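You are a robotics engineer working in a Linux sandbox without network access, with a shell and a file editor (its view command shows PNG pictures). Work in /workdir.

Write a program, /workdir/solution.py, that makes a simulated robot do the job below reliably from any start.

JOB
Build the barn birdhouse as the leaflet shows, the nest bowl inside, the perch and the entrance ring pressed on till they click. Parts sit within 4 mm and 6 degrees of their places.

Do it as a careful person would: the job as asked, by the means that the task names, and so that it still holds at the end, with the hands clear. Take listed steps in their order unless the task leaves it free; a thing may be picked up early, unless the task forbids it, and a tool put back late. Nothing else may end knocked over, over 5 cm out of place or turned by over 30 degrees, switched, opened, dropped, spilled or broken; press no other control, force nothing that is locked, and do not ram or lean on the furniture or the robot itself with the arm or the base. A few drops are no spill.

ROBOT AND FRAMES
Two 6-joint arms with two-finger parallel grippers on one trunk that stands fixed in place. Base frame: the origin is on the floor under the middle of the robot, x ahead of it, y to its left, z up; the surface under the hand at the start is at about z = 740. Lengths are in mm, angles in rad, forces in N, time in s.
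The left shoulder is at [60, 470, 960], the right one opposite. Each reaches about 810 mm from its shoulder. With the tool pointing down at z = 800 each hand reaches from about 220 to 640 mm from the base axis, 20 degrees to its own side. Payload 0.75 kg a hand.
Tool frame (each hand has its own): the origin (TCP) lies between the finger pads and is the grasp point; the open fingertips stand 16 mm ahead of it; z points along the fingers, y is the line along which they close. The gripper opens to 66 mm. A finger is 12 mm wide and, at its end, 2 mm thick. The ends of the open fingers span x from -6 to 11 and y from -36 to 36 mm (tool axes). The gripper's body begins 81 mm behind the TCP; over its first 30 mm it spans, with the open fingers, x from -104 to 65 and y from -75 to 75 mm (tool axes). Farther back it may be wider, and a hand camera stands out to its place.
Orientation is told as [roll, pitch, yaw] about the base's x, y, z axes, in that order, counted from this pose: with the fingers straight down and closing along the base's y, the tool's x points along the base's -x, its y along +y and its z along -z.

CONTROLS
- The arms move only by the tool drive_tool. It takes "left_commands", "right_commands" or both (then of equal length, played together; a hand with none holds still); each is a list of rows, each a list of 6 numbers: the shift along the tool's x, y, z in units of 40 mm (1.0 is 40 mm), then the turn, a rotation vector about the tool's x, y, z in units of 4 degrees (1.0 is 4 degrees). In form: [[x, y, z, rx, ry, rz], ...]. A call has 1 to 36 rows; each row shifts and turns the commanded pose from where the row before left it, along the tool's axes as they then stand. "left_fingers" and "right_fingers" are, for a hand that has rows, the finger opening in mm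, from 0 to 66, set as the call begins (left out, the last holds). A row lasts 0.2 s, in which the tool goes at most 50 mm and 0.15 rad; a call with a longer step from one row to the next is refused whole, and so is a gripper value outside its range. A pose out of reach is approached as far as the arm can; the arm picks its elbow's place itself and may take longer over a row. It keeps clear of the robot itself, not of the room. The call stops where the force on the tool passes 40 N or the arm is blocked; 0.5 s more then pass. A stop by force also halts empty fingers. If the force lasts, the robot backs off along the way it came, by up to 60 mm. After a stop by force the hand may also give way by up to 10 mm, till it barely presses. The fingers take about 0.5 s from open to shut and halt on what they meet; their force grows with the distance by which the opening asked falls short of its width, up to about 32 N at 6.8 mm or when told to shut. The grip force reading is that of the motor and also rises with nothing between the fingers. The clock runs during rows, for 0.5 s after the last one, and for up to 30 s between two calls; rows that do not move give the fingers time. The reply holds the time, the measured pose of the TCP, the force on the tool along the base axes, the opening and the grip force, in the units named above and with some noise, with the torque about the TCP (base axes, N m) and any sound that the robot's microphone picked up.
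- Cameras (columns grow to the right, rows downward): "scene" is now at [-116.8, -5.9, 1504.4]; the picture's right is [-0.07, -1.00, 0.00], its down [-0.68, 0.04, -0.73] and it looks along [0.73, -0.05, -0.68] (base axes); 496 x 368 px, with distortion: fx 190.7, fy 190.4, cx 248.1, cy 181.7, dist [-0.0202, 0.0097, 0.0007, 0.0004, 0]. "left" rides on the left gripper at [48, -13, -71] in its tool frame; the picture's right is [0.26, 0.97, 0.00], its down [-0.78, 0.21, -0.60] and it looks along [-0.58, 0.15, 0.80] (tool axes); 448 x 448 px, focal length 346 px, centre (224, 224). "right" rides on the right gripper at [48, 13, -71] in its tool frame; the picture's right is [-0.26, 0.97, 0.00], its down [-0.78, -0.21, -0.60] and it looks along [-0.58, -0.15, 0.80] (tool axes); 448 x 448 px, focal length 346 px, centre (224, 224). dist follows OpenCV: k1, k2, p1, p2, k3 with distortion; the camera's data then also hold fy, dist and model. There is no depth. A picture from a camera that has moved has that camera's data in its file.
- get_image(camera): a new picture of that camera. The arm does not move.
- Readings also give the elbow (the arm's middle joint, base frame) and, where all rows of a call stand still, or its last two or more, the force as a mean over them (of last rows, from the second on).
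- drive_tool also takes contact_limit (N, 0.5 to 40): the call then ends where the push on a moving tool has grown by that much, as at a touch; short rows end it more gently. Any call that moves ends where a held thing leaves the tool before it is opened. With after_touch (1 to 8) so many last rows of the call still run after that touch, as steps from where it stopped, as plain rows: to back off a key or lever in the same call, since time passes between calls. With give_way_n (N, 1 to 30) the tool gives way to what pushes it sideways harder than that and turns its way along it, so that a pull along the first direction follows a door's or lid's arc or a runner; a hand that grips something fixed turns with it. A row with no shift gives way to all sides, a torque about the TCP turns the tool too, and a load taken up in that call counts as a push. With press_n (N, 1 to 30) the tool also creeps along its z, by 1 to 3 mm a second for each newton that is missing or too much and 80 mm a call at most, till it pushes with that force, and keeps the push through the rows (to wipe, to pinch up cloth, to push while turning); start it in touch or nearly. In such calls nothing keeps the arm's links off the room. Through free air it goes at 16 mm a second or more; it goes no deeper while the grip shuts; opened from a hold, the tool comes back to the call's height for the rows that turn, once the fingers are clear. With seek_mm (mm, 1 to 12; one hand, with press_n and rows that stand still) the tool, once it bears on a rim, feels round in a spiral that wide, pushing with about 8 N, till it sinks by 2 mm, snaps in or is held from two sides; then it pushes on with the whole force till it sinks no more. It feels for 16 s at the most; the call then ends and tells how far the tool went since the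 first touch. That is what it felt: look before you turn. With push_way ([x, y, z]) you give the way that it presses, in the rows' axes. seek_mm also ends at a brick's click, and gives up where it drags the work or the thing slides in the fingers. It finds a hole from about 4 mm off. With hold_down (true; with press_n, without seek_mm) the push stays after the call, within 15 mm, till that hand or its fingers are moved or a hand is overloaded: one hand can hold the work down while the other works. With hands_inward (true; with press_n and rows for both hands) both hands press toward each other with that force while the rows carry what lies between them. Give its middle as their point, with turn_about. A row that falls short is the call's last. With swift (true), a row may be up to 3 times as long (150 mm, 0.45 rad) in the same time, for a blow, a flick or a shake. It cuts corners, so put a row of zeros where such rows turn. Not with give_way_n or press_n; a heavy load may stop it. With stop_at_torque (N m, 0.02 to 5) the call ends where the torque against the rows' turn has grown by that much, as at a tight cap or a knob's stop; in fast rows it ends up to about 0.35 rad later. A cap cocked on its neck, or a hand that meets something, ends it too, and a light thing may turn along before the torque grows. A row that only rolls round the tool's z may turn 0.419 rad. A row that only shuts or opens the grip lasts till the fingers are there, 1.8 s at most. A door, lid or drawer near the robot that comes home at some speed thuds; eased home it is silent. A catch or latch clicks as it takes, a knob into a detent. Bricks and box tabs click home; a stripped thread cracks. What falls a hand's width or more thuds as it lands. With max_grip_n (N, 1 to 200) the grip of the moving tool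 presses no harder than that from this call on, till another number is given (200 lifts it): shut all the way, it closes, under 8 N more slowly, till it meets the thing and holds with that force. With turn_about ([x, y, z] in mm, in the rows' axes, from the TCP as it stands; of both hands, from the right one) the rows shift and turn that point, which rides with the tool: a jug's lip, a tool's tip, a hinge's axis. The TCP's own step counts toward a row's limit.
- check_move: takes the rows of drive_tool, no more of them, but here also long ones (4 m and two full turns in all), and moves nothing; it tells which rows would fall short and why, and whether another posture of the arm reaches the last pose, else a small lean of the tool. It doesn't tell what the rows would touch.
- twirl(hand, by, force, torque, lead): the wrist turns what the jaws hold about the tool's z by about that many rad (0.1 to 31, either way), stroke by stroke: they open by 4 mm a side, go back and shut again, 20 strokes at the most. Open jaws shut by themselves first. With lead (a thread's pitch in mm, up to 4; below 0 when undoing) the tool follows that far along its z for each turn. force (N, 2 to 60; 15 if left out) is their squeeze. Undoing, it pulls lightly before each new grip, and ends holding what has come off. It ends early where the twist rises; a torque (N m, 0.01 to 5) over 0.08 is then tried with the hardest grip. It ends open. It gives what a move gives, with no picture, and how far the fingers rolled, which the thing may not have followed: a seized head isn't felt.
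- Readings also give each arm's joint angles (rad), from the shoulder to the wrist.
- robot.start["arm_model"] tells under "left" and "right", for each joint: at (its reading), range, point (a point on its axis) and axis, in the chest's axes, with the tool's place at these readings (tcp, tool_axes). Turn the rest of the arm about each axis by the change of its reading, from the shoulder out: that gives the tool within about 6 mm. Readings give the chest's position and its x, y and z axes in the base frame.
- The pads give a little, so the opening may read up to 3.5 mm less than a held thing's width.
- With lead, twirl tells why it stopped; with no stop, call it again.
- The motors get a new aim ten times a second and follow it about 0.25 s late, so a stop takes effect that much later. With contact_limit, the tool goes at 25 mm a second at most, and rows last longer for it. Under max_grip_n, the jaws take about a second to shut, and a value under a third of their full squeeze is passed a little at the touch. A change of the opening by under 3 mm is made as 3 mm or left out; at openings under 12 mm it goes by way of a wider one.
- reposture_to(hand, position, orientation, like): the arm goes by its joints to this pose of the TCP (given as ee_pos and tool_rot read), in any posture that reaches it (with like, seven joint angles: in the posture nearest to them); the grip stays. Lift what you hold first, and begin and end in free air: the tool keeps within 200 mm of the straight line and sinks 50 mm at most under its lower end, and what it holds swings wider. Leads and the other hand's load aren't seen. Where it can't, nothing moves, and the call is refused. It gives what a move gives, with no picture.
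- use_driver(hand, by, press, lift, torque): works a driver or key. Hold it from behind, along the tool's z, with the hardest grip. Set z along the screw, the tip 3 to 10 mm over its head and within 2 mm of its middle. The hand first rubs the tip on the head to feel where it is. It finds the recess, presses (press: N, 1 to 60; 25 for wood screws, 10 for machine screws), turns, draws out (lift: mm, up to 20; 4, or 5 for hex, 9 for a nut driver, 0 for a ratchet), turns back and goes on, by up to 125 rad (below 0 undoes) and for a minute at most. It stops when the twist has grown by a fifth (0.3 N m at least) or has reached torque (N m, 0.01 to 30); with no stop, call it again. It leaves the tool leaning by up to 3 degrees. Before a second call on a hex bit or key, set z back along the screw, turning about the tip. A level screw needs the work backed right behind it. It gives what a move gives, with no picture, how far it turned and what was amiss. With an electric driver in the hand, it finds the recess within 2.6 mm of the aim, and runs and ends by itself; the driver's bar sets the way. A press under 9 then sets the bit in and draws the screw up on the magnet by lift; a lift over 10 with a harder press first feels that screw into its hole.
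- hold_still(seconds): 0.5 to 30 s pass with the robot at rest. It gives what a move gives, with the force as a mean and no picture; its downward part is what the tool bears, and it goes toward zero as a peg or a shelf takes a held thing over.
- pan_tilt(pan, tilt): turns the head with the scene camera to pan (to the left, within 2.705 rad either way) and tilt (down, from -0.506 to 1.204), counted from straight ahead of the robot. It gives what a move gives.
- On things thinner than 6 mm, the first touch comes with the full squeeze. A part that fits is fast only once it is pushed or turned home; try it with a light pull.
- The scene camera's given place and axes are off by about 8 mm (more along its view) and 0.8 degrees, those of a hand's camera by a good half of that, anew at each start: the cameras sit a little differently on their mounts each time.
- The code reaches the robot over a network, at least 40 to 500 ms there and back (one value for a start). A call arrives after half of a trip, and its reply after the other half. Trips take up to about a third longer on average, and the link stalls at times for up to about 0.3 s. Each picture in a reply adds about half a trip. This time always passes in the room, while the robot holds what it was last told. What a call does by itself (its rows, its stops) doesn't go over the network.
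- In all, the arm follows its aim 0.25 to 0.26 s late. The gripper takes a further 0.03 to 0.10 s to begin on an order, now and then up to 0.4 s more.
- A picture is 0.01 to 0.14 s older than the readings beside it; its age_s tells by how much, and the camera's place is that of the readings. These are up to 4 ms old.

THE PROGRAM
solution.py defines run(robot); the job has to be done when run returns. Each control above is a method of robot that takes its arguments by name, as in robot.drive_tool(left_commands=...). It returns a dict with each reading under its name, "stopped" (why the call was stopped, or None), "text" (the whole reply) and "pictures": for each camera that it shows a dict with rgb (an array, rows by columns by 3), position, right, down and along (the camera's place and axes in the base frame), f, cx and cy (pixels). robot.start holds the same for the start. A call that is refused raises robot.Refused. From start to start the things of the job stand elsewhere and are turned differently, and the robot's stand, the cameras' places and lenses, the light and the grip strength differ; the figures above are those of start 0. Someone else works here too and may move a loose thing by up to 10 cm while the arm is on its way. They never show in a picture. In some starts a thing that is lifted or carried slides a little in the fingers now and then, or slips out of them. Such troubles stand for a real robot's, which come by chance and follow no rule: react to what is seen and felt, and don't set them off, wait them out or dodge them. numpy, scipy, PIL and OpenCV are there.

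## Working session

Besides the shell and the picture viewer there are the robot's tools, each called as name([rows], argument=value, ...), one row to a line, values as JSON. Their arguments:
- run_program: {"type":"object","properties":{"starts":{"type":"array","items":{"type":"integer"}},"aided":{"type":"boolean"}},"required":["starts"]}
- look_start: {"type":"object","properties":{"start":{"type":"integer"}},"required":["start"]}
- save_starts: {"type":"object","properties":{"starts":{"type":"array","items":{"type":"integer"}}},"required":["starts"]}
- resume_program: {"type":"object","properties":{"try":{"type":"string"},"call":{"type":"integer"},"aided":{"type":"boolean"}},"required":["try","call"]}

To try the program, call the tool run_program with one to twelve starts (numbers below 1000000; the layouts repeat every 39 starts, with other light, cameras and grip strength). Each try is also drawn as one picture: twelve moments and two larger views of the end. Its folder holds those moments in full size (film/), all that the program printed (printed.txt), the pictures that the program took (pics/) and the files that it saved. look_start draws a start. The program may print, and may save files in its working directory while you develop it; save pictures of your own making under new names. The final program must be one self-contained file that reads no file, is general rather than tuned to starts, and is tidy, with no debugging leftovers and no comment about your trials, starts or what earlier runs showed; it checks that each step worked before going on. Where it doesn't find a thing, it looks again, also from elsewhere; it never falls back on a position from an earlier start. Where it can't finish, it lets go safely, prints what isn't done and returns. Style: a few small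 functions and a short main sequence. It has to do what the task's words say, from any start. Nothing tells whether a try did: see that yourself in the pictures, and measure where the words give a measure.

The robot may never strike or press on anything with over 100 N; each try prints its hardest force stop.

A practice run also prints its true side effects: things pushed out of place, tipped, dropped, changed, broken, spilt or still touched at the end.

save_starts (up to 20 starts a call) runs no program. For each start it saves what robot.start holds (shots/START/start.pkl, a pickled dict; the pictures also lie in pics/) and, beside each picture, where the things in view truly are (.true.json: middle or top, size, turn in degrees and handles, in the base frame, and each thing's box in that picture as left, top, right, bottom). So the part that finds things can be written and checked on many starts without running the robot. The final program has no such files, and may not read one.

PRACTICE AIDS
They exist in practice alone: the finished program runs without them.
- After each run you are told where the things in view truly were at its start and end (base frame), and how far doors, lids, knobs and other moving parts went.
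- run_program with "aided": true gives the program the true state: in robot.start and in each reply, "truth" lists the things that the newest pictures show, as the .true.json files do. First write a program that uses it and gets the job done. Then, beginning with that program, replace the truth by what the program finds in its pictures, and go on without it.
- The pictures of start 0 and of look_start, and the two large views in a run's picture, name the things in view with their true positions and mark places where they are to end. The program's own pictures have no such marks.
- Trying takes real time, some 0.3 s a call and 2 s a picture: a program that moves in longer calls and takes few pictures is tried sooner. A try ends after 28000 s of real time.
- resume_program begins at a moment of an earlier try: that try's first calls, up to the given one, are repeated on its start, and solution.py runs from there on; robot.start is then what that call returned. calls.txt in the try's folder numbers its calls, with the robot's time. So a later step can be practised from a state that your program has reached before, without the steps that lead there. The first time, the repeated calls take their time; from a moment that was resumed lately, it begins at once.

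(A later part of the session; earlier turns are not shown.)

run_program(starts=[200,201,202,203,204,205,206,207,208,210,211,212])

```text
start 200: the program ran to its end; ended at 703 s after 288 calls; force stops 4, the hardest at 45 N; side effects: none; picture: runs/045_start200/film.png
truly, at the start (base frame, mm): birdhouse floor middle [567.0, -2.0, 759.0], turned -96.0 degrees; nest bowl middle [407.0, -119.0, 763.0], turned -98.0 degrees; front gable middle [621.0, 208.0, 820.0], turned -89.0 degrees; flower gable middle [622.0, 353.0, 820.0], turned -89.0 degrees; window wall middle [522.0, 348.0, 804.0], turned -89.0 degrees; roof panel middle [635.0, -227.0, 783.0], turned -175.0 degrees; window wall middle [525.0, 204.0, 804.0], turned -89.0 degrees; roof panel middle [565.0, -228.0, 783.0], turned -175.0 degrees; ridge beam middle [446.0, 204.0, 765.0], turned 137.0 degrees; wooden cupola middle [373.0, 384.0, 763.0], turned -115.0 degrees; cupola roof middle [328.0, -64.0, 758.0], turned -103.0 degrees; rooster vane middle [478.0, -177.0, 772.0], turned -89.0 degrees; entrance ring middle [329.0, -132.0, 751.0], turned -160.0 degrees; wooden perch middle [535.0, -312.0, 752.0], turned 80.0 degrees; birdhouse project board middle [499.0, 25.0, 749.0], turned -89.0 degrees
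truly, at the end (base frame, mm): birdhouse floor middle [400.0, -8.0, 759.0], turned 0.0 degrees; nest bowl middle [400.0, 2.0, 775.0], turned 113.0 degrees; front gable middle [620.0, 208.0, 820.0], turned -89.0 degrees; flower gable middle [622.0, 353.0, 820.0], turned -89.0 degrees; window wall middle [454.0, 2.0, 817.0], turned -90.0 degrees; roof panel middle [635.0, -227.0, 783.0], turned 3.0 degrees; window wall middle [331.0, 149.0, 755.0], turned -126.0 degrees; roof panel middle [565.0, -228.0, 783.0], turned 3.0 degrees; ridge beam middle [426.0, 221.0, 753.0], turned -45.0 degrees; wooden cupola middle [373.0, 384.0, 763.0], turned -115.0 degrees; cupola roof middle [464.0, -273.0, 758.0], turned -119.0 degrees; rooster vane middle [478.0, -177.0, 772.0], turned -89.0 degrees; entrance ring middle [387.0, -349.0, 752.0], turned 149.0 degrees; wooden perch middle [535.0, -312.0, 753.0], turned 80.0 degrees
drops {'far wall', 'second panel', 'near wall'}
floor: the bowl is not where it was
far wall: the far wall is not where it was
near wall: the near wall is not where it was
near wall: the left arm was stopped
near wall: the left arm is held up
near wall: the right arm does not reach that far
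near wall: the right arm does not reach that far
near wall: the right arm does not reach that far
FAILED Trouble('the right arm does not reach that far')

start 201: the program ran to its end; ended at 1754 s after 775 calls; force stops 0; side effects: none; picture: runs/045_start201/film.png
truly, at the start (base frame, mm): birdhouse floor middle [412.0, 23.0, 759.0], turned -90.0 degrees; nest bowl middle [586.0, 25.0, 763.0], turned -127.0 degrees; front gable middle [569.0, 202.0, 820.0], turned -90.0 degrees; flower gable middle [574.0, 347.0, 820.0], turned -90.0 degrees; window wall middle [474.0, 345.0, 804.0], turned -90.0 degrees; roof panel middle [571.0, -233.0, 783.0], turned -158.0 degrees; window wall middle [473.0, 201.0, 804.0], turned -90.0 degrees; roof panel middle [501.0, -233.0, 783.0], turned -158.0 degrees; ridge beam middle [362.0, 292.0, 765.0], turned 179.0 degrees; wooden cupola middle [324.0, 415.0, 763.0], turned -120.0 degrees; cupola roof middle [276.0, 5.0, 758.0], turned -28.0 degrees; rooster vane middle [416.0, -179.0, 772.0], turned -90.0 degrees; entrance ring middle [332.0, -198.0, 752.0], turned 113.0 degrees; wooden perch middle [321.0, -288.0, 752.0], turned 67.0 degrees; birdhouse project board middle [442.0, 23.0, 749.0], turned -90.0 degrees; birdhouse leaflet middle [761.0, 4.0, 873.0], turned -86.0 degrees
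truly, at the end (base frame, mm): birdhouse floor middle [331.0, 3.0, 759.0], turned 1.0 degrees; nest bowl middle [331.0, 13.0, 775.0], turned 155.0 degrees; front gable middle [331.0, -46.0, 833.0], turned 1.0 degrees; flower gable middle [330.0, 67.0, 833.0], turned 1.0 degrees; window wall middle [385.0, 14.0, 817.0], turned -89.0 degrees; roof panel middle [322.0, 5.0, 929.0], turned -179.0 degrees; window wall middle [277.0, 12.0, 817.0], turned -89.0 degrees; ridge beam middle [331.0, 13.0, 910.0], turned 1.0 degrees; wooden cupola middle [296.0, 412.0, 763.0], turned -118.0 degrees; cupola roof middle [395.0, -274.0, 758.0], turned 122.0 degrees; rooster vane middle [408.0, -179.0, 772.0], turned -88.0 degrees; wooden perch middle [331.0, -63.0, 818.0], turned 1.0 degrees
drops {'near wall', 'far wall', 'second panel'}
far wall: the far wall is not where it was
near wall: the near wall is not where it was
second panel: the second panel is not where it was
second panel: the second panel is not where it was
second panel: the second panel is not where it was
second panel: the second panel is not where it was
second panel: the second panel is not where it was
second panel: the second panel is not where it was
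FAILED Lost('the second panel is not where it was')

start 202: the program ran to its end; ended at 2241 s after 960 calls; force stops 0; side effects: none; picture: runs/045_start202/film.png
truly, at the start (base frame, mm): birdhouse floor middle [470.0, -20.0, 759.0], turned -90.0 degrees; nest bowl middle [637.0, -71.0, 763.0], turned -101.0 degrees; front gable middle [625.0, 160.0, 820.0], turned -90.0 degrees; flower gable middle [630.0, 305.0, 820.0], turned -90.0 degrees; window wall middle [530.0, 302.0, 804.0], turned -90.0 degrees; roof panel middle [630.0, -275.0, 783.0], turned -158.0 degrees; window wall middle [530.0, 158.0, 804.0], turned -90.0 degrees; roof panel middle [560.0, -275.0, 783.0], turned -158.0 degrees; ridge beam middle [390.0, 183.0, 765.0], turned -44.0 degrees; wooden cupola middle [370.0, 372.0, 763.0], turned -118.0 degrees; cupola roof middle [333.0, 20.0, 758.0], turned 124.0 degrees; rooster vane middle [475.0, -222.0, 772.0], turned -90.0 degrees; entrance ring middle [333.0, -154.0, 752.0], turned -150.0 degrees; wooden perch middle [577.0, -386.0, 752.0], turned 162.0 degrees; birdhouse project board middle [500.0, -20.0, 749.0], turned -90.0 degrees
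truly, at the end (base frame, mm): birdhouse floor middle [404.0, 1.0, 759.0], turned -1.0 degrees; front gable middle [403.0, -47.0, 833.0], turned -1.0 degrees; flower gable middle [405.0, 65.0, 833.0], turned 179.0 degrees; roof panel middle [361.0, 13.0, 890.0], turned 179.0 degrees; window wall middle [350.0, 13.0, 817.0], turned -91.0 degrees; roof panel middle [447.0, 10.0, 890.0], turned -1.0 degrees; ridge beam middle [405.0, 12.0, 910.0], turned -1.0 degrees; wooden cupola middle [405.0, 12.0, 936.0], turned -1.0 degrees; cupola roof middle [405.0, 12.0, 958.0], turned -1.0 degrees; rooster vane middle [406.0, 12.0, 984.0], turned -1.0 degrees
drops {'front gable', 'flower gable', 'vane'}
flower gable: the flower gable is not where it was
flower gable: the flower gable is not where it was
flower gable: the flower gable sticks
front gable: the front gable is not where it was
first panel: the first panel sticks
vane: the vane is not where it was
ALL DONE []

start 203: the program ran to its end; ended at 592 s after 246 calls; force stops 0; side effects: none; picture: runs/045_start203/film.png
truly, at the start (base frame, mm): birdhouse floor middle [488.0, -46.0, 759.0], turned 104.0 degrees; nest bowl middle [392.0, -187.0, 763.0], turned -90.0 degrees; front gable middle [627.0, 153.0, 820.0], turned -90.0 degrees; flower gable middle [632.0, 298.0, 820.0], turned -90.0 degrees; window wall middle [532.0, 295.0, 804.0], turned -90.0 degrees; roof panel middle [632.0, -282.0, 783.0], turned -168.0 degrees; window wall middle [532.0, 151.0, 804.0], turned -90.0 degrees; roof panel middle [562.0, -282.0, 783.0], turned -168.0 degrees; ridge beam middle [402.0, 210.0, 765.0], turned 115.0 degrees; wooden cupola middle [484.0, 347.0, 763.0], turned 93.0 degrees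; cupola roof middle [352.0, 100.0, 758.0], turned 144.0 degrees; rooster vane middle [477.0, -228.0, 772.0], turned -90.0 degrees; entrance ring middle [375.0, -295.0, 752.0], turned -22.0 degrees; wooden perch middle [433.0, -407.0, 752.0], turned -74.0 degrees; birdhouse project board middle [502.0, -27.0, 749.0], turned -90.0 degrees
truly, at the end (base frame, mm): birdhouse floor middle [403.0, 0.0, 759.0], turned -1.0 degrees; nest bowl middle [403.0, 10.0, 775.0], turned 86.0 degrees; front gable middle [628.0, 153.0, 820.0], turned -90.0 degrees; flower gable middle [675.0, 264.0, 757.0], turned -146.0 degrees; window wall middle [457.0, 9.0, 817.0], turned 89.0 degrees; roof panel middle [632.0, -282.0, 783.0], turned -9.0 degrees; window wall middle [349.0, 10.0, 817.0], turned -91.0 degrees; roof panel middle [562.0, -282.0, 783.0], turned -9.0 degrees; ridge beam middle [402.0, 211.0, 765.0], turned 116.0 degrees; wooden cupola middle [484.0, 347.0, 763.0], turned 93.0 degrees; cupola roof middle [383.0, 297.0, 758.0], turned -30.0 degrees; rooster vane middle [477.0, -228.0, 772.0], turned -90.0 degrees; entrance ring middle [375.0, -295.0, 752.0], turned -22.0 degrees; wooden perch middle [434.0, -407.0, 752.0], turned -74.0 degrees
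drops {'far wall', 'flower gable', 'first panel', 'vane'}
far wall: the far wall is not where it was
flower gable: the flower gable is not where it was
flower gable: the flower gable is out of reach
flower gable: the flower gable is out of reach
flower gable: the flower gable is out of reach
flower gable: the flower gable is out of reach
flower gable: the flower gable is out of reach
FAILED Trouble('the flower gable is out of reach')

start 204: the program ran to its end; ended at 2022 s after 807 calls; force stops 0; side effects: bird roof0 on the floor; picture: runs/045_start204/film.png
truly, at the start (base frame, mm): birdhouse floor middle [422.0, -124.0, 759.0], turned -55.0 degrees; nest bowl middle [603.0, -155.0, 763.0], turned -115.0 degrees; front gable middle [625.0, 60.0, 820.0], turned -90.0 degrees; flower gable middle [630.0, 205.0, 820.0], turned -90.0 degrees; window wall middle [530.0, 202.0, 804.0], turned -90.0 degrees; roof panel middle [630.0, -375.0, 783.0], turned -59.0 degrees; window wall middle [530.0, 58.0, 804.0], turned -90.0 degrees; roof panel middle [560.0, -375.0, 783.0], turned -59.0 degrees; ridge beam middle [440.0, 130.0, 765.0], turned 0.0 degrees; wooden cupola middle [426.0, 320.0, 757.0], turned 20.0 degrees; cupola roof middle [323.0, 68.0, 757.0], turned -36.0 degrees; rooster vane middle [475.0, -322.0, 772.0], turned -90.0 degrees; entrance ring middle [354.0, -351.0, 752.0], turned -24.0 degrees; wooden perch middle [432.0, -483.0, 752.0], turned -105.0 degrees; birdhouse project board middle [500.0, -120.0, 749.0], turned -90.0 degrees
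truly, at the end (base frame, mm): birdhouse floor middle [372.0, 1.0, 759.0], turned 0.0 degrees; nest bowl middle [372.0, 12.0, 775.0], turned -23.0 degrees; front gable middle [372.0, -48.0, 833.0], turned 0.0 degrees; flower gable middle [372.0, 66.0, 833.0], turned -1.0 degrees; window wall middle [426.0, 11.0, 817.0], turned -90.0 degrees; window wall middle [318.0, 11.0, 817.0], turned -90.0 degrees; roof panel middle [415.0, 11.0, 890.0], turned 0.0 degrees; ridge beam middle [372.0, 13.0, 910.0], turned 180.0 degrees; wooden cupola middle [426.0, 320.0, 757.0], turned 20.0 degrees; cupola roof middle [330.0, 157.0, 758.0], turned -1.0 degrees; rooster vane middle [444.0, -319.0, 772.0], turned -90.0 degrees; entrance ring middle [372.0, -54.0, 860.0], turned 1.0 degrees; wooden perch middle [372.0, -65.0, 818.0], turned 0.0 degrees
drops {'second panel', 'vane', 'beam', 'first panel'}
beam: the beam is not where it was
first panel: the first panel is not where it was
second panel: the second panel is not where it was
second panel: the second panel is not where it was
second panel: the second panel is not where it was
second panel: the second panel is not where it was
second panel: the second panel is not where it was
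second panel: the second panel is not where it was
FAILED Lost('the second panel is not where it was')

start 205: the program ran to its end; ended at 2143 s after 1193 calls; force stops 0; side effects: none; picture: runs/045_start205/film.png
truly, at the start (base frame, mm): birdhouse floor middle [470.0, -20.0, 759.0], turned -90.0 degrees; nest bowl middle [390.0, -180.0, 763.0], turned -90.0 degrees; front gable middle [625.0, 160.0, 820.0], turned -90.0 degrees; flower gable middle [630.0, 305.0, 820.0], turned -90.0 degrees; window wall middle [530.0, 302.0, 804.0], turned -90.0 degrees; roof panel middle [630.0, -275.0, 783.0], turned -156.0 degrees; window wall middle [530.0, 158.0, 804.0], turned -90.0 degrees; roof panel middle [560.0, -275.0, 783.0], turned -156.0 degrees; ridge beam middle [440.0, 230.0, 765.0], turned 0.0 degrees; wooden cupola middle [493.0, 348.0, 763.0], turned 42.0 degrees; cupola roof middle [340.0, 351.0, 758.0], turned 70.0 degrees; rooster vane middle [475.0, -221.0, 772.0], turned -90.0 degrees; entrance ring middle [331.0, -261.0, 752.0], turned -116.0 degrees; wooden perch middle [510.0, -316.0, 752.0], turned -136.0 degrees; birdhouse project board middle [500.0, -20.0, 749.0], turned -90.0 degrees
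truly, at the end (base frame, mm): birdhouse floor middle [388.0, -3.0, 759.0], turned 1.0 degrees; nest bowl middle [388.0, 8.0, 775.0], turned 71.0 degrees; front gable middle [389.0, -52.0, 833.0], turned 1.0 degrees; flower gable middle [387.0, 64.0, 833.0], turned 1.0 degrees; window wall middle [442.0, 8.0, 817.0], turned -89.0 degrees; roof panel middle [624.0, -268.0, 783.0], turned 0.0 degrees; window wall middle [334.0, 6.0, 817.0], turned -89.0 degrees; roof panel middle [523.0, 22.0, 750.0], turned 4.0 degrees; ridge beam middle [388.0, 13.0, 910.0], turned 1.0 degrees; wooden cupola middle [465.0, 350.0, 763.0], turned 40.0 degrees; cupola roof middle [333.0, 328.0, 758.0], turned 92.0 degrees; rooster vane middle [467.0, -220.0, 772.0], turned -88.0 degrees; entrance ring middle [389.0, -57.0, 860.0], turned -179.0 degrees
drops {'far wall', 'first panel', 'vane', 'flower gable'}
far wall: the far wall is not where it was
flower gable: the flower gable is not where it was
front gable: the left arm can't go straight there
first panel: the first panel is not where it was
first panel: the first panel does not go in
first panel: the first panel does not go in
first panel: the first panel does not go in
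first panel: the first panel does not go in
first panel: the first panel does not go in
FAILED Trouble('the first panel does not go in')

start 206: the program ran to its end; ended at 695 s after 304 calls; force stops 2, the hardest at 57 N; side effects: none; picture: runs/045_start206/film.png
truly, at the start (base frame, mm): birdhouse floor middle [417.0, 81.0, 759.0], turned 90.0 degrees; nest bowl middle [627.0, -89.0, 763.0], turned 69.0 degrees; front gable middle [625.0, 210.0, 820.0], turned -90.0 degrees; flower gable middle [630.0, 355.0, 820.0], turned -90.0 degrees; window wall middle [530.0, 352.0, 804.0], turned -90.0 degrees; roof panel middle [630.0, -225.0, 783.0], turned -60.0 degrees; window wall middle [530.0, 208.0, 804.0], turned -90.0 degrees; roof panel middle [560.0, -225.0, 783.0], turned -60.0 degrees; ridge beam middle [353.0, 256.0, 765.0], turned -143.0 degrees; wooden cupola middle [505.0, 455.0, 757.0], turned -122.0 degrees; cupola roof middle [485.0, 289.0, 758.0], turned 114.0 degrees; rooster vane middle [475.0, -172.0, 772.0], turned -90.0 degrees; entrance ring middle [341.0, -259.0, 752.0], turned 107.0 degrees; wooden perch middle [511.0, -276.0, 752.0], turned -113.0 degrees; birdhouse project board middle [500.0, 30.0, 749.0], turned -90.0 degrees
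truly, at the end (base frame, mm): birdhouse floor middle [405.0, 2.0, 759.0], turned -1.0 degrees; front gable middle [592.0, -18.0, 754.0], turned 26.0 degrees; flower gable middle [406.0, 66.0, 833.0], turned -1.0 degrees; window wall middle [491.0, -1.0, 775.0], turned -144.0 degrees; roof panel middle [630.0, -225.0, 783.0], turned 9.0 degrees; window wall middle [351.0, 12.0, 817.0], turned -91.0 degrees; roof panel middle [560.0, -225.0, 783.0], turned 9.0 degrees; ridge beam middle [353.0, 256.0, 765.0], turned -143.0 degrees; wooden cupola middle [505.0, 455.0, 757.0], turned -122.0 degrees; cupola roof middle [485.0, 289.0, 758.0], turned 114.0 degrees; rooster vane middle [475.0, -172.0, 772.0], turned -90.0 degrees; entrance ring middle [341.0, -259.0, 752.0], turned 107.0 degrees
drops {'front gable', 'second panel', 'near wall'}
near wall: the near wall is not where it was
front gable: the front gable is not where it was
front gable: the right arm is held up
front gable: the left arm does not reach that far
front gable: the left arm does not reach that far
front gable: the left arm does not reach that far
front gable: the left arm does not reach that far
FAILED Trouble('the left arm does not reach that far')

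start 207: the program ran to its end; ended at 1831 s after 878 calls; force stops 0; side effects: none; picture: runs/045_start207/film.png
truly, at the start (base frame, mm): birdhouse floor middle [530.0, -36.0, 759.0], turned -167.0 degrees; nest bowl middle [389.0, 55.0, 763.0], turned -97.0 degrees; front gable middle [622.0, 159.0, 820.0], turned -90.0 degrees; flower gable middle [626.0, 304.0, 820.0], turned -90.0 degrees; window wall middle [526.0, 301.0, 804.0], turned -90.0 degrees; roof panel middle [628.0, -276.0, 783.0], turned -173.0 degrees; window wall middle [526.0, 157.0, 804.0], turned -90.0 degrees; roof panel middle [558.0, -276.0, 783.0], turned -173.0 degrees; ridge beam middle [434.0, 177.0, 765.0], turned -123.0 degrees; wooden cupola middle [356.0, 362.0, 763.0], turned -103.0 degrees; cupola roof middle [365.0, -81.0, 758.0], turned -47.0 degrees; rooster vane middle [473.0, -223.0, 772.0], turned -90.0 degrees; entrance ring middle [357.0, -300.0, 752.0], turned -161.0 degrees; birdhouse project board middle [497.0, -21.0, 749.0], turned -90.0 degrees
truly, at the end (base frame, mm): birdhouse floor middle [386.0, -1.0, 759.0], turned 2.0 degrees; front gable middle [387.0, -49.0, 833.0], turned 2.0 degrees; flower gable middle [383.0, 63.0, 833.0], turned 2.0 degrees; roof panel middle [342.0, 7.0, 890.0], turned -178.0 degrees; window wall middle [331.0, 8.0, 817.0], turned -88.0 degrees; roof panel middle [428.0, 11.0, 890.0], turned 2.0 degrees; ridge beam middle [385.0, 8.0, 910.0], turned 2.0 degrees; wooden cupola middle [385.0, 8.0, 936.0], turned 2.0 degrees; cupola roof middle [386.0, 8.0, 958.0], turned 2.0 degrees; rooster vane middle [387.0, 8.0, 984.0], turned 2.0 degrees
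drops {'far wall', 'vane', 'flower gable', 'first panel'}
far wall: the far wall is not where it was
flower gable: the flower gable is not where it was
front gable: the left arm can't go straight there
first panel: the first panel is not where it was
cupola: the cupola is not where it was
vane: the vane is not where it was
vane: the vane is not where it was
ALL DONE []

start 208: the program ran to its end; ended at 1947 s after 712 calls; force stops 0; side effects: none; picture: runs/045_start208/film.png
truly, at the start (base frame, mm): birdhouse floor middle [383.0, -141.0, 759.0], turned -1.0 degrees; nest bowl middle [578.0, -151.0, 763.0], turned -31.0 degrees; front gable middle [575.0, 60.0, 820.0], turned -90.0 degrees; flower gable middle [580.0, 205.0, 820.0], turned -90.0 degrees; window wall middle [480.0, 202.0, 804.0], turned -90.0 degrees; roof panel middle [580.0, -375.0, 783.0], turned -102.0 degrees; window wall middle [480.0, 58.0, 804.0], turned -90.0 degrees; roof panel middle [510.0, -375.0, 783.0], turned -102.0 degrees; ridge beam middle [391.0, 84.0, 765.0], turned 0.0 degrees; wooden cupola middle [340.0, 273.0, 763.0], turned -111.0 degrees; cupola roof middle [299.0, 106.0, 758.0], turned -141.0 degrees; rooster vane middle [425.0, -322.0, 772.0], turned -90.0 degrees; entrance ring middle [314.0, -294.0, 752.0], turned 77.0 degrees; wooden perch middle [448.0, -415.0, 752.0], turned 70.0 degrees; birdhouse project board middle [450.0, -120.0, 749.0], turned -90.0 degrees
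truly, at the end (base frame, mm): birdhouse floor middle [352.0, 5.0, 759.0], turned 0.0 degrees; nest bowl middle [353.0, 16.0, 775.0], turned 79.0 degrees; front gable middle [352.0, -44.0, 833.0], turned -1.0 degrees; flower gable middle [353.0, 69.0, 833.0], turned 0.0 degrees; window wall middle [407.0, 15.0, 817.0], turned -90.0 degrees; roof panel middle [580.0, -375.0, 783.0], turned -16.0 degrees; window wall middle [299.0, 16.0, 817.0], turned -90.0 degrees; roof panel middle [493.0, -82.0, 783.0], turned -16.0 degrees; ridge beam middle [353.0, 14.0, 910.0], turned 0.0 degrees; wooden cupola middle [340.0, 273.0, 763.0], turned -112.0 degrees; cupola roof middle [311.0, 156.0, 758.0], turned 180.0 degrees; rooster vane middle [425.0, -321.0, 772.0], turned -90.0 degrees; entrance ring middle [352.0, -49.0, 860.0], turned 26.0 degrees; wooden perch middle [352.0, -61.0, 818.0], turned -1.0 degrees
drops {'vane', 'first panel', 'flower gable', 'far wall'}
flower gable: the flower gable is not where it was
first panel: the first panel is not where it was
first panel: the first panel is not where it was
first panel: the first panel is not where it was
first panel: the first panel is not where it was
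first panel: the first panel is not where it was
first panel: the first panel is not where it was
FAILED Lost('the first panel is not where it was')

start 210: the program ran to its end; ended at 1946 s after 861 calls; force stops 0; side effects: none; picture: runs/045_start210/film.png
truly, at the start (base frame, mm): birdhouse floor middle [521.0, -92.0, 759.0], turned -94.0 degrees; nest bowl middle [390.0, -230.0, 763.0], turned -90.0 degrees; front gable middle [625.0, 110.0, 820.0], turned -90.0 degrees; flower gable middle [630.0, 255.0, 820.0], turned -90.0 degrees; window wall middle [530.0, 252.0, 804.0], turned -90.0 degrees; roof panel middle [630.0, -325.0, 783.0], turned -174.0 degrees; window wall middle [530.0, 108.0, 804.0], turned -90.0 degrees; roof panel middle [560.0, -325.0, 783.0], turned -174.0 degrees; ridge beam middle [382.0, 73.0, 765.0], turned 124.0 degrees; wooden cupola middle [420.0, 346.0, 761.0], turned 55.0 degrees; cupola roof middle [377.0, 182.0, 758.0], turned -96.0 degrees; rooster vane middle [475.0, -272.0, 772.0], turned -90.0 degrees; entrance ring middle [379.0, -299.0, 752.0], turned -166.0 degrees; wooden perch middle [588.0, -441.0, 752.0], turned -139.0 degrees; birdhouse project board middle [500.0, -70.0, 749.0], turned -90.0 degrees
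truly, at the end (base frame, mm): birdhouse floor middle [387.0, -4.0, 759.0], turned 2.0 degrees; nest bowl middle [387.0, 7.0, 775.0], turned 109.0 degrees; front gable middle [390.0, -52.0, 833.0], turned 2.0 degrees; flower gable middle [385.0, 61.0, 833.0], turned 2.0 degrees; window wall middle [441.0, 9.0, 817.0], turned -87.0 degrees; roof panel middle [624.0, -318.0, 783.0], turned -2.0 degrees; window wall middle [333.0, 4.0, 817.0], turned -88.0 degrees; roof panel middle [554.0, -320.0, 783.0], turned -2.0 degrees; ridge beam middle [492.0, -297.0, 758.0], turned 155.0 degrees; wooden cupola middle [402.0, 349.0, 760.0], turned 22.0 degrees; cupola roof middle [355.0, 181.0, 758.0], turned -94.0 degrees; rooster vane middle [442.0, -290.0, 749.0], turned -8.0 degrees; entrance ring middle [390.0, -58.0, 860.0], turned -178.0 degrees
drops {'beam', 'vane', 'second panel', 'first panel'}
floor: the beam is not where it was
perch: the perch sticks
perch: the perch is not where it was
perch: the perch is not where it was
beam: the beam is not where it was
beam: the beam is not where it was
beam: the beam is not where it was
beam: the beam is not where it was
beam: the beam is not where it was
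beam: the beam is not where it was
FAILED Lost('the beam is not where it was')

start 211: the program ran to its end; ended at 667 s after 294 calls; force stops 0; side effects: none; picture: runs/045_start211/film.png
truly, at the start (base frame, mm): birdhouse floor middle [420.0, -20.0, 759.0], turned -90.0 degrees; nest bowl middle [585.0, 37.0, 763.0], turned -97.0 degrees; front gable middle [575.0, 160.0, 820.0], turned -90.0 degrees; flower gable middle [580.0, 305.0, 820.0], turned -90.0 degrees; window wall middle [480.0, 302.0, 804.0], turned -90.0 degrees; roof panel middle [580.0, -275.0, 783.0], turned -161.0 degrees; window wall middle [480.0, 158.0, 804.0], turned -90.0 degrees; roof panel middle [510.0, -275.0, 783.0], turned -161.0 degrees; ridge beam middle [446.0, 162.0, 765.0], turned -174.0 degrees; wooden cupola middle [312.0, 325.0, 763.0], turned 14.0 degrees; cupola roof middle [303.0, 222.0, 758.0], turned -147.0 degrees; rooster vane middle [425.0, -222.0, 772.0], turned -90.0 degrees; entrance ring middle [353.0, -296.0, 752.0], turned 144.0 degrees; wooden perch middle [341.0, -385.0, 752.0], turned -173.0 degrees; birdhouse project board middle [450.0, -20.0, 749.0], turned -90.0 degrees
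truly, at the end (base frame, mm): birdhouse floor middle [365.0, 5.0, 759.0], turned 1.0 degrees; nest bowl middle [365.0, 15.0, 775.0], turned -153.0 degrees; front gable middle [443.0, -45.0, 819.0], turned 90.0 degrees; flower gable middle [364.0, 69.0, 833.0], turned 1.0 degrees; window wall middle [416.0, 16.0, 817.0], turned -89.0 degrees; roof panel middle [580.0, -275.0, 783.0], turned -1.0 degrees; window wall middle [311.0, 13.0, 817.0], turned -89.0 degrees; roof panel middle [510.0, -275.0, 783.0], turned -1.0 degrees; ridge beam middle [446.0, 162.0, 765.0], turned -174.0 degrees; wooden cupola middle [312.0, 325.0, 763.0], turned 14.0 degrees; cupola roof middle [303.0, 222.0, 758.0], turned -147.0 degrees; rooster vane middle [425.0, -221.0, 772.0], turned -90.0 degrees; entrance ring middle [353.0, -296.0, 752.0], turned 144.0 degrees; wooden perch middle [341.0, -385.0, 753.0], turned -173.0 degrees
drops {'flower gable', 'front gable', 'vane'}
flower gable: the flower gable is not where it was
front gable: the front gable is not where it was
front gable: the fingers missed the front gable
front gable: the fingers missed the front gable
front gable: the fingers missed the front gable
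front gable: the fingers missed the front gable
front gable: the front gable is not where it was
FAILED Lost('the front gable is not where it was')

start 212: the program ran to its end; ended at 1731 s after 699 calls; force stops 0; side effects: none; picture: runs/045_start212/film.png
truly, at the start (base frame, mm): birdhouse floor middle [492.0, -18.0, 759.0], turned 70.0 degrees; nest bowl middle [340.0, -130.0, 763.0], turned -90.0 degrees; front gable middle [575.0, 210.0, 820.0], turned -90.0 degrees; flower gable middle [580.0, 355.0, 820.0], turned -90.0 degrees; window wall middle [480.0, 352.0, 804.0], turned -90.0 degrees; roof panel middle [580.0, -225.0, 783.0], turned -178.0 degrees; window wall middle [480.0, 208.0, 804.0], turned -90.0 degrees; roof panel middle [510.0, -225.0, 783.0], turned -178.0 degrees; ridge beam middle [390.0, 280.0, 765.0], turned 0.0 degrees; wooden cupola middle [353.0, 335.0, 763.0], turned -90.0 degrees; cupola roof middle [302.0, 40.0, 758.0], turned 58.0 degrees; rooster vane middle [425.0, -172.0, 772.0], turned -90.0 degrees; entrance ring middle [306.0, -239.0, 752.0], turned 41.0 degrees; wooden perch middle [469.0, -359.0, 752.0], turned 45.0 degrees; birdhouse project board middle [450.0, 30.0, 749.0], turned -90.0 degrees; birdhouse leaflet middle [765.0, 10.0, 873.0], turned -87.0 degrees
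truly, at the end (base frame, mm): birdhouse floor middle [353.0, 3.0, 759.0], turned 0.0 degrees; nest bowl middle [354.0, 14.0, 775.0], turned 9.0 degrees; front gable middle [353.0, -46.0, 833.0], turned 0.0 degrees; flower gable middle [353.0, 67.0, 833.0], turned 0.0 degrees; window wall middle [407.0, 13.0, 817.0], turned -90.0 degrees; roof panel middle [344.0, 3.0, 929.0], turned -179.0 degrees; window wall middle [299.0, 13.0, 817.0], turned 90.0 degrees; ridge beam middle [353.0, 13.0, 910.0], turned -180.0 degrees; wooden cupola middle [353.0, 335.0, 763.0], turned -90.0 degrees; cupola roof middle [310.0, 155.0, 758.0], turned -90.0 degrees; rooster vane middle [425.0, -172.0, 772.0], turned -90.0 degrees; wooden perch middle [353.0, -63.0, 818.0], turned 0.0 degrees
drops {'second panel', 'front gable', 'near wall'}
near wall: the near wall is not where it was
front gable: the front gable is not where it was
second panel: the second panel is not where it was
second panel: the second panel is not where it was
second panel: the second panel is not where it was
second panel: the second panel is not where it was
second panel: the second panel is not where it was
second panel: the second panel is not where it was
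FAILED Lost('the second panel is not where it was')
```

```bash
cd /workdir && ls && wc -l src/*.py && cat wrapper.py && cat dropper.py
```

```text
__pycache__
an13.py
an22.py
an25.py
an25b.py
bird.py
build.py
dev.py
devrun.py
dropper.py
dv.py
e1.py
e2.py
e3.py
e4.py
ed.py
ev.sh
final.py
final_solution.py
gb.py
gt.py
kin.py
ld.py
lg.sh
lk.py
mem.sh
p0.txt
p1.txt
pd.py
pics
plan39.py
pushes.py
refit.py
ro.sh
rp.py
runs
shapes0.py
shots
sl.py
solution.py
src
src_c10
src_c11a
src_c12
src_c13
src_c5
src_c6
src_c7
src_c8
src_c9
st.py
start0
t1.py
t10.py
t11.py
t12.py
t13.py
t14.py
t15.py
t16.py
t17.py
t18.py
t19.py
t2.py
t20.py
t21.py
t22.py
t23.py
t24.py
t25.py
t26.py
t27.py
t28.py
t29.py
t3.py
t30.py
t4.py
t5.py
t6.py
t7.py
t8.py
t9.py
tab.py
tab2.py
tr.py
tries.py
tune.py
up.py
v
vis0.py
whole.py
wrapper.py
    89 src/s1_geometry.py
   230 src/s2_shapes.py
   227 src/s3_vision.py
    73 src/s4_kinematics.py
   151 src/s5_world.py
   250 src/s6_arm.py
   220 src/s7_eyes.py
   316 src/s8_plan.py
   147 src/s9_scout.py
   650 src/sa_build.py
    15 src/sb_main.py
  2368 total
import sys; sys.path.insert(0,'/workdir')
from devrun import *
def run(robot):
    whole(robot)
import sys; sys.path.insert(0,'/workdir')
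from devrun import *
def run(robot):
    dropping(robot,[['far wall','flower gable','first panel','vane'],['near wall','front gable','second panel'],['first panel','second panel','vane','beam'],['flower gable','front gable','vane'],['far wall','near wall','second panel']])
    whole(robot)
```

```bash
cd /workdir && cat ev.sh lg.sh && ls runs | tail -30
```

```text
#!/bin/bash
# ev.sh run from to: events only
X='\] \+[lrs] \|settle\|sight\|hover\|slide\|in hand\|checkpoint\|^ \|^Trace' ./lg.sh $1 ${2:-0} ${3:-9999} | cut -c1-${C:-120}
#!/bin/bash
# lg.sh run from to : log without rack measurements
awk -v a=${2:-0} -v b=${3:-99999} '{ if (match($0,/^\[[0-9]+/)) n=substr($0,2,RLENGTH-1)+0; if (n>=a && n<=b) print }' /workdir/runs/$1/log.txt | cut -c1-${W:-200} | grep -v "${X:-zzzz}" | sed -e 's/  */ /g'
041_start277
041_start287
041_start291
041_start294
042_start277
043_start277
044_start267
044_start268
044_start269
044_start270
044_start271
044_start272
044_start273
044_start274
044_start275
044_start316
044_start330
044_start355
045_start200
045_start201
045_start202
045_start203
045_start204
045_start205
045_start206
045_start207
045_start208
045_start210
045_start211
045_start212
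```

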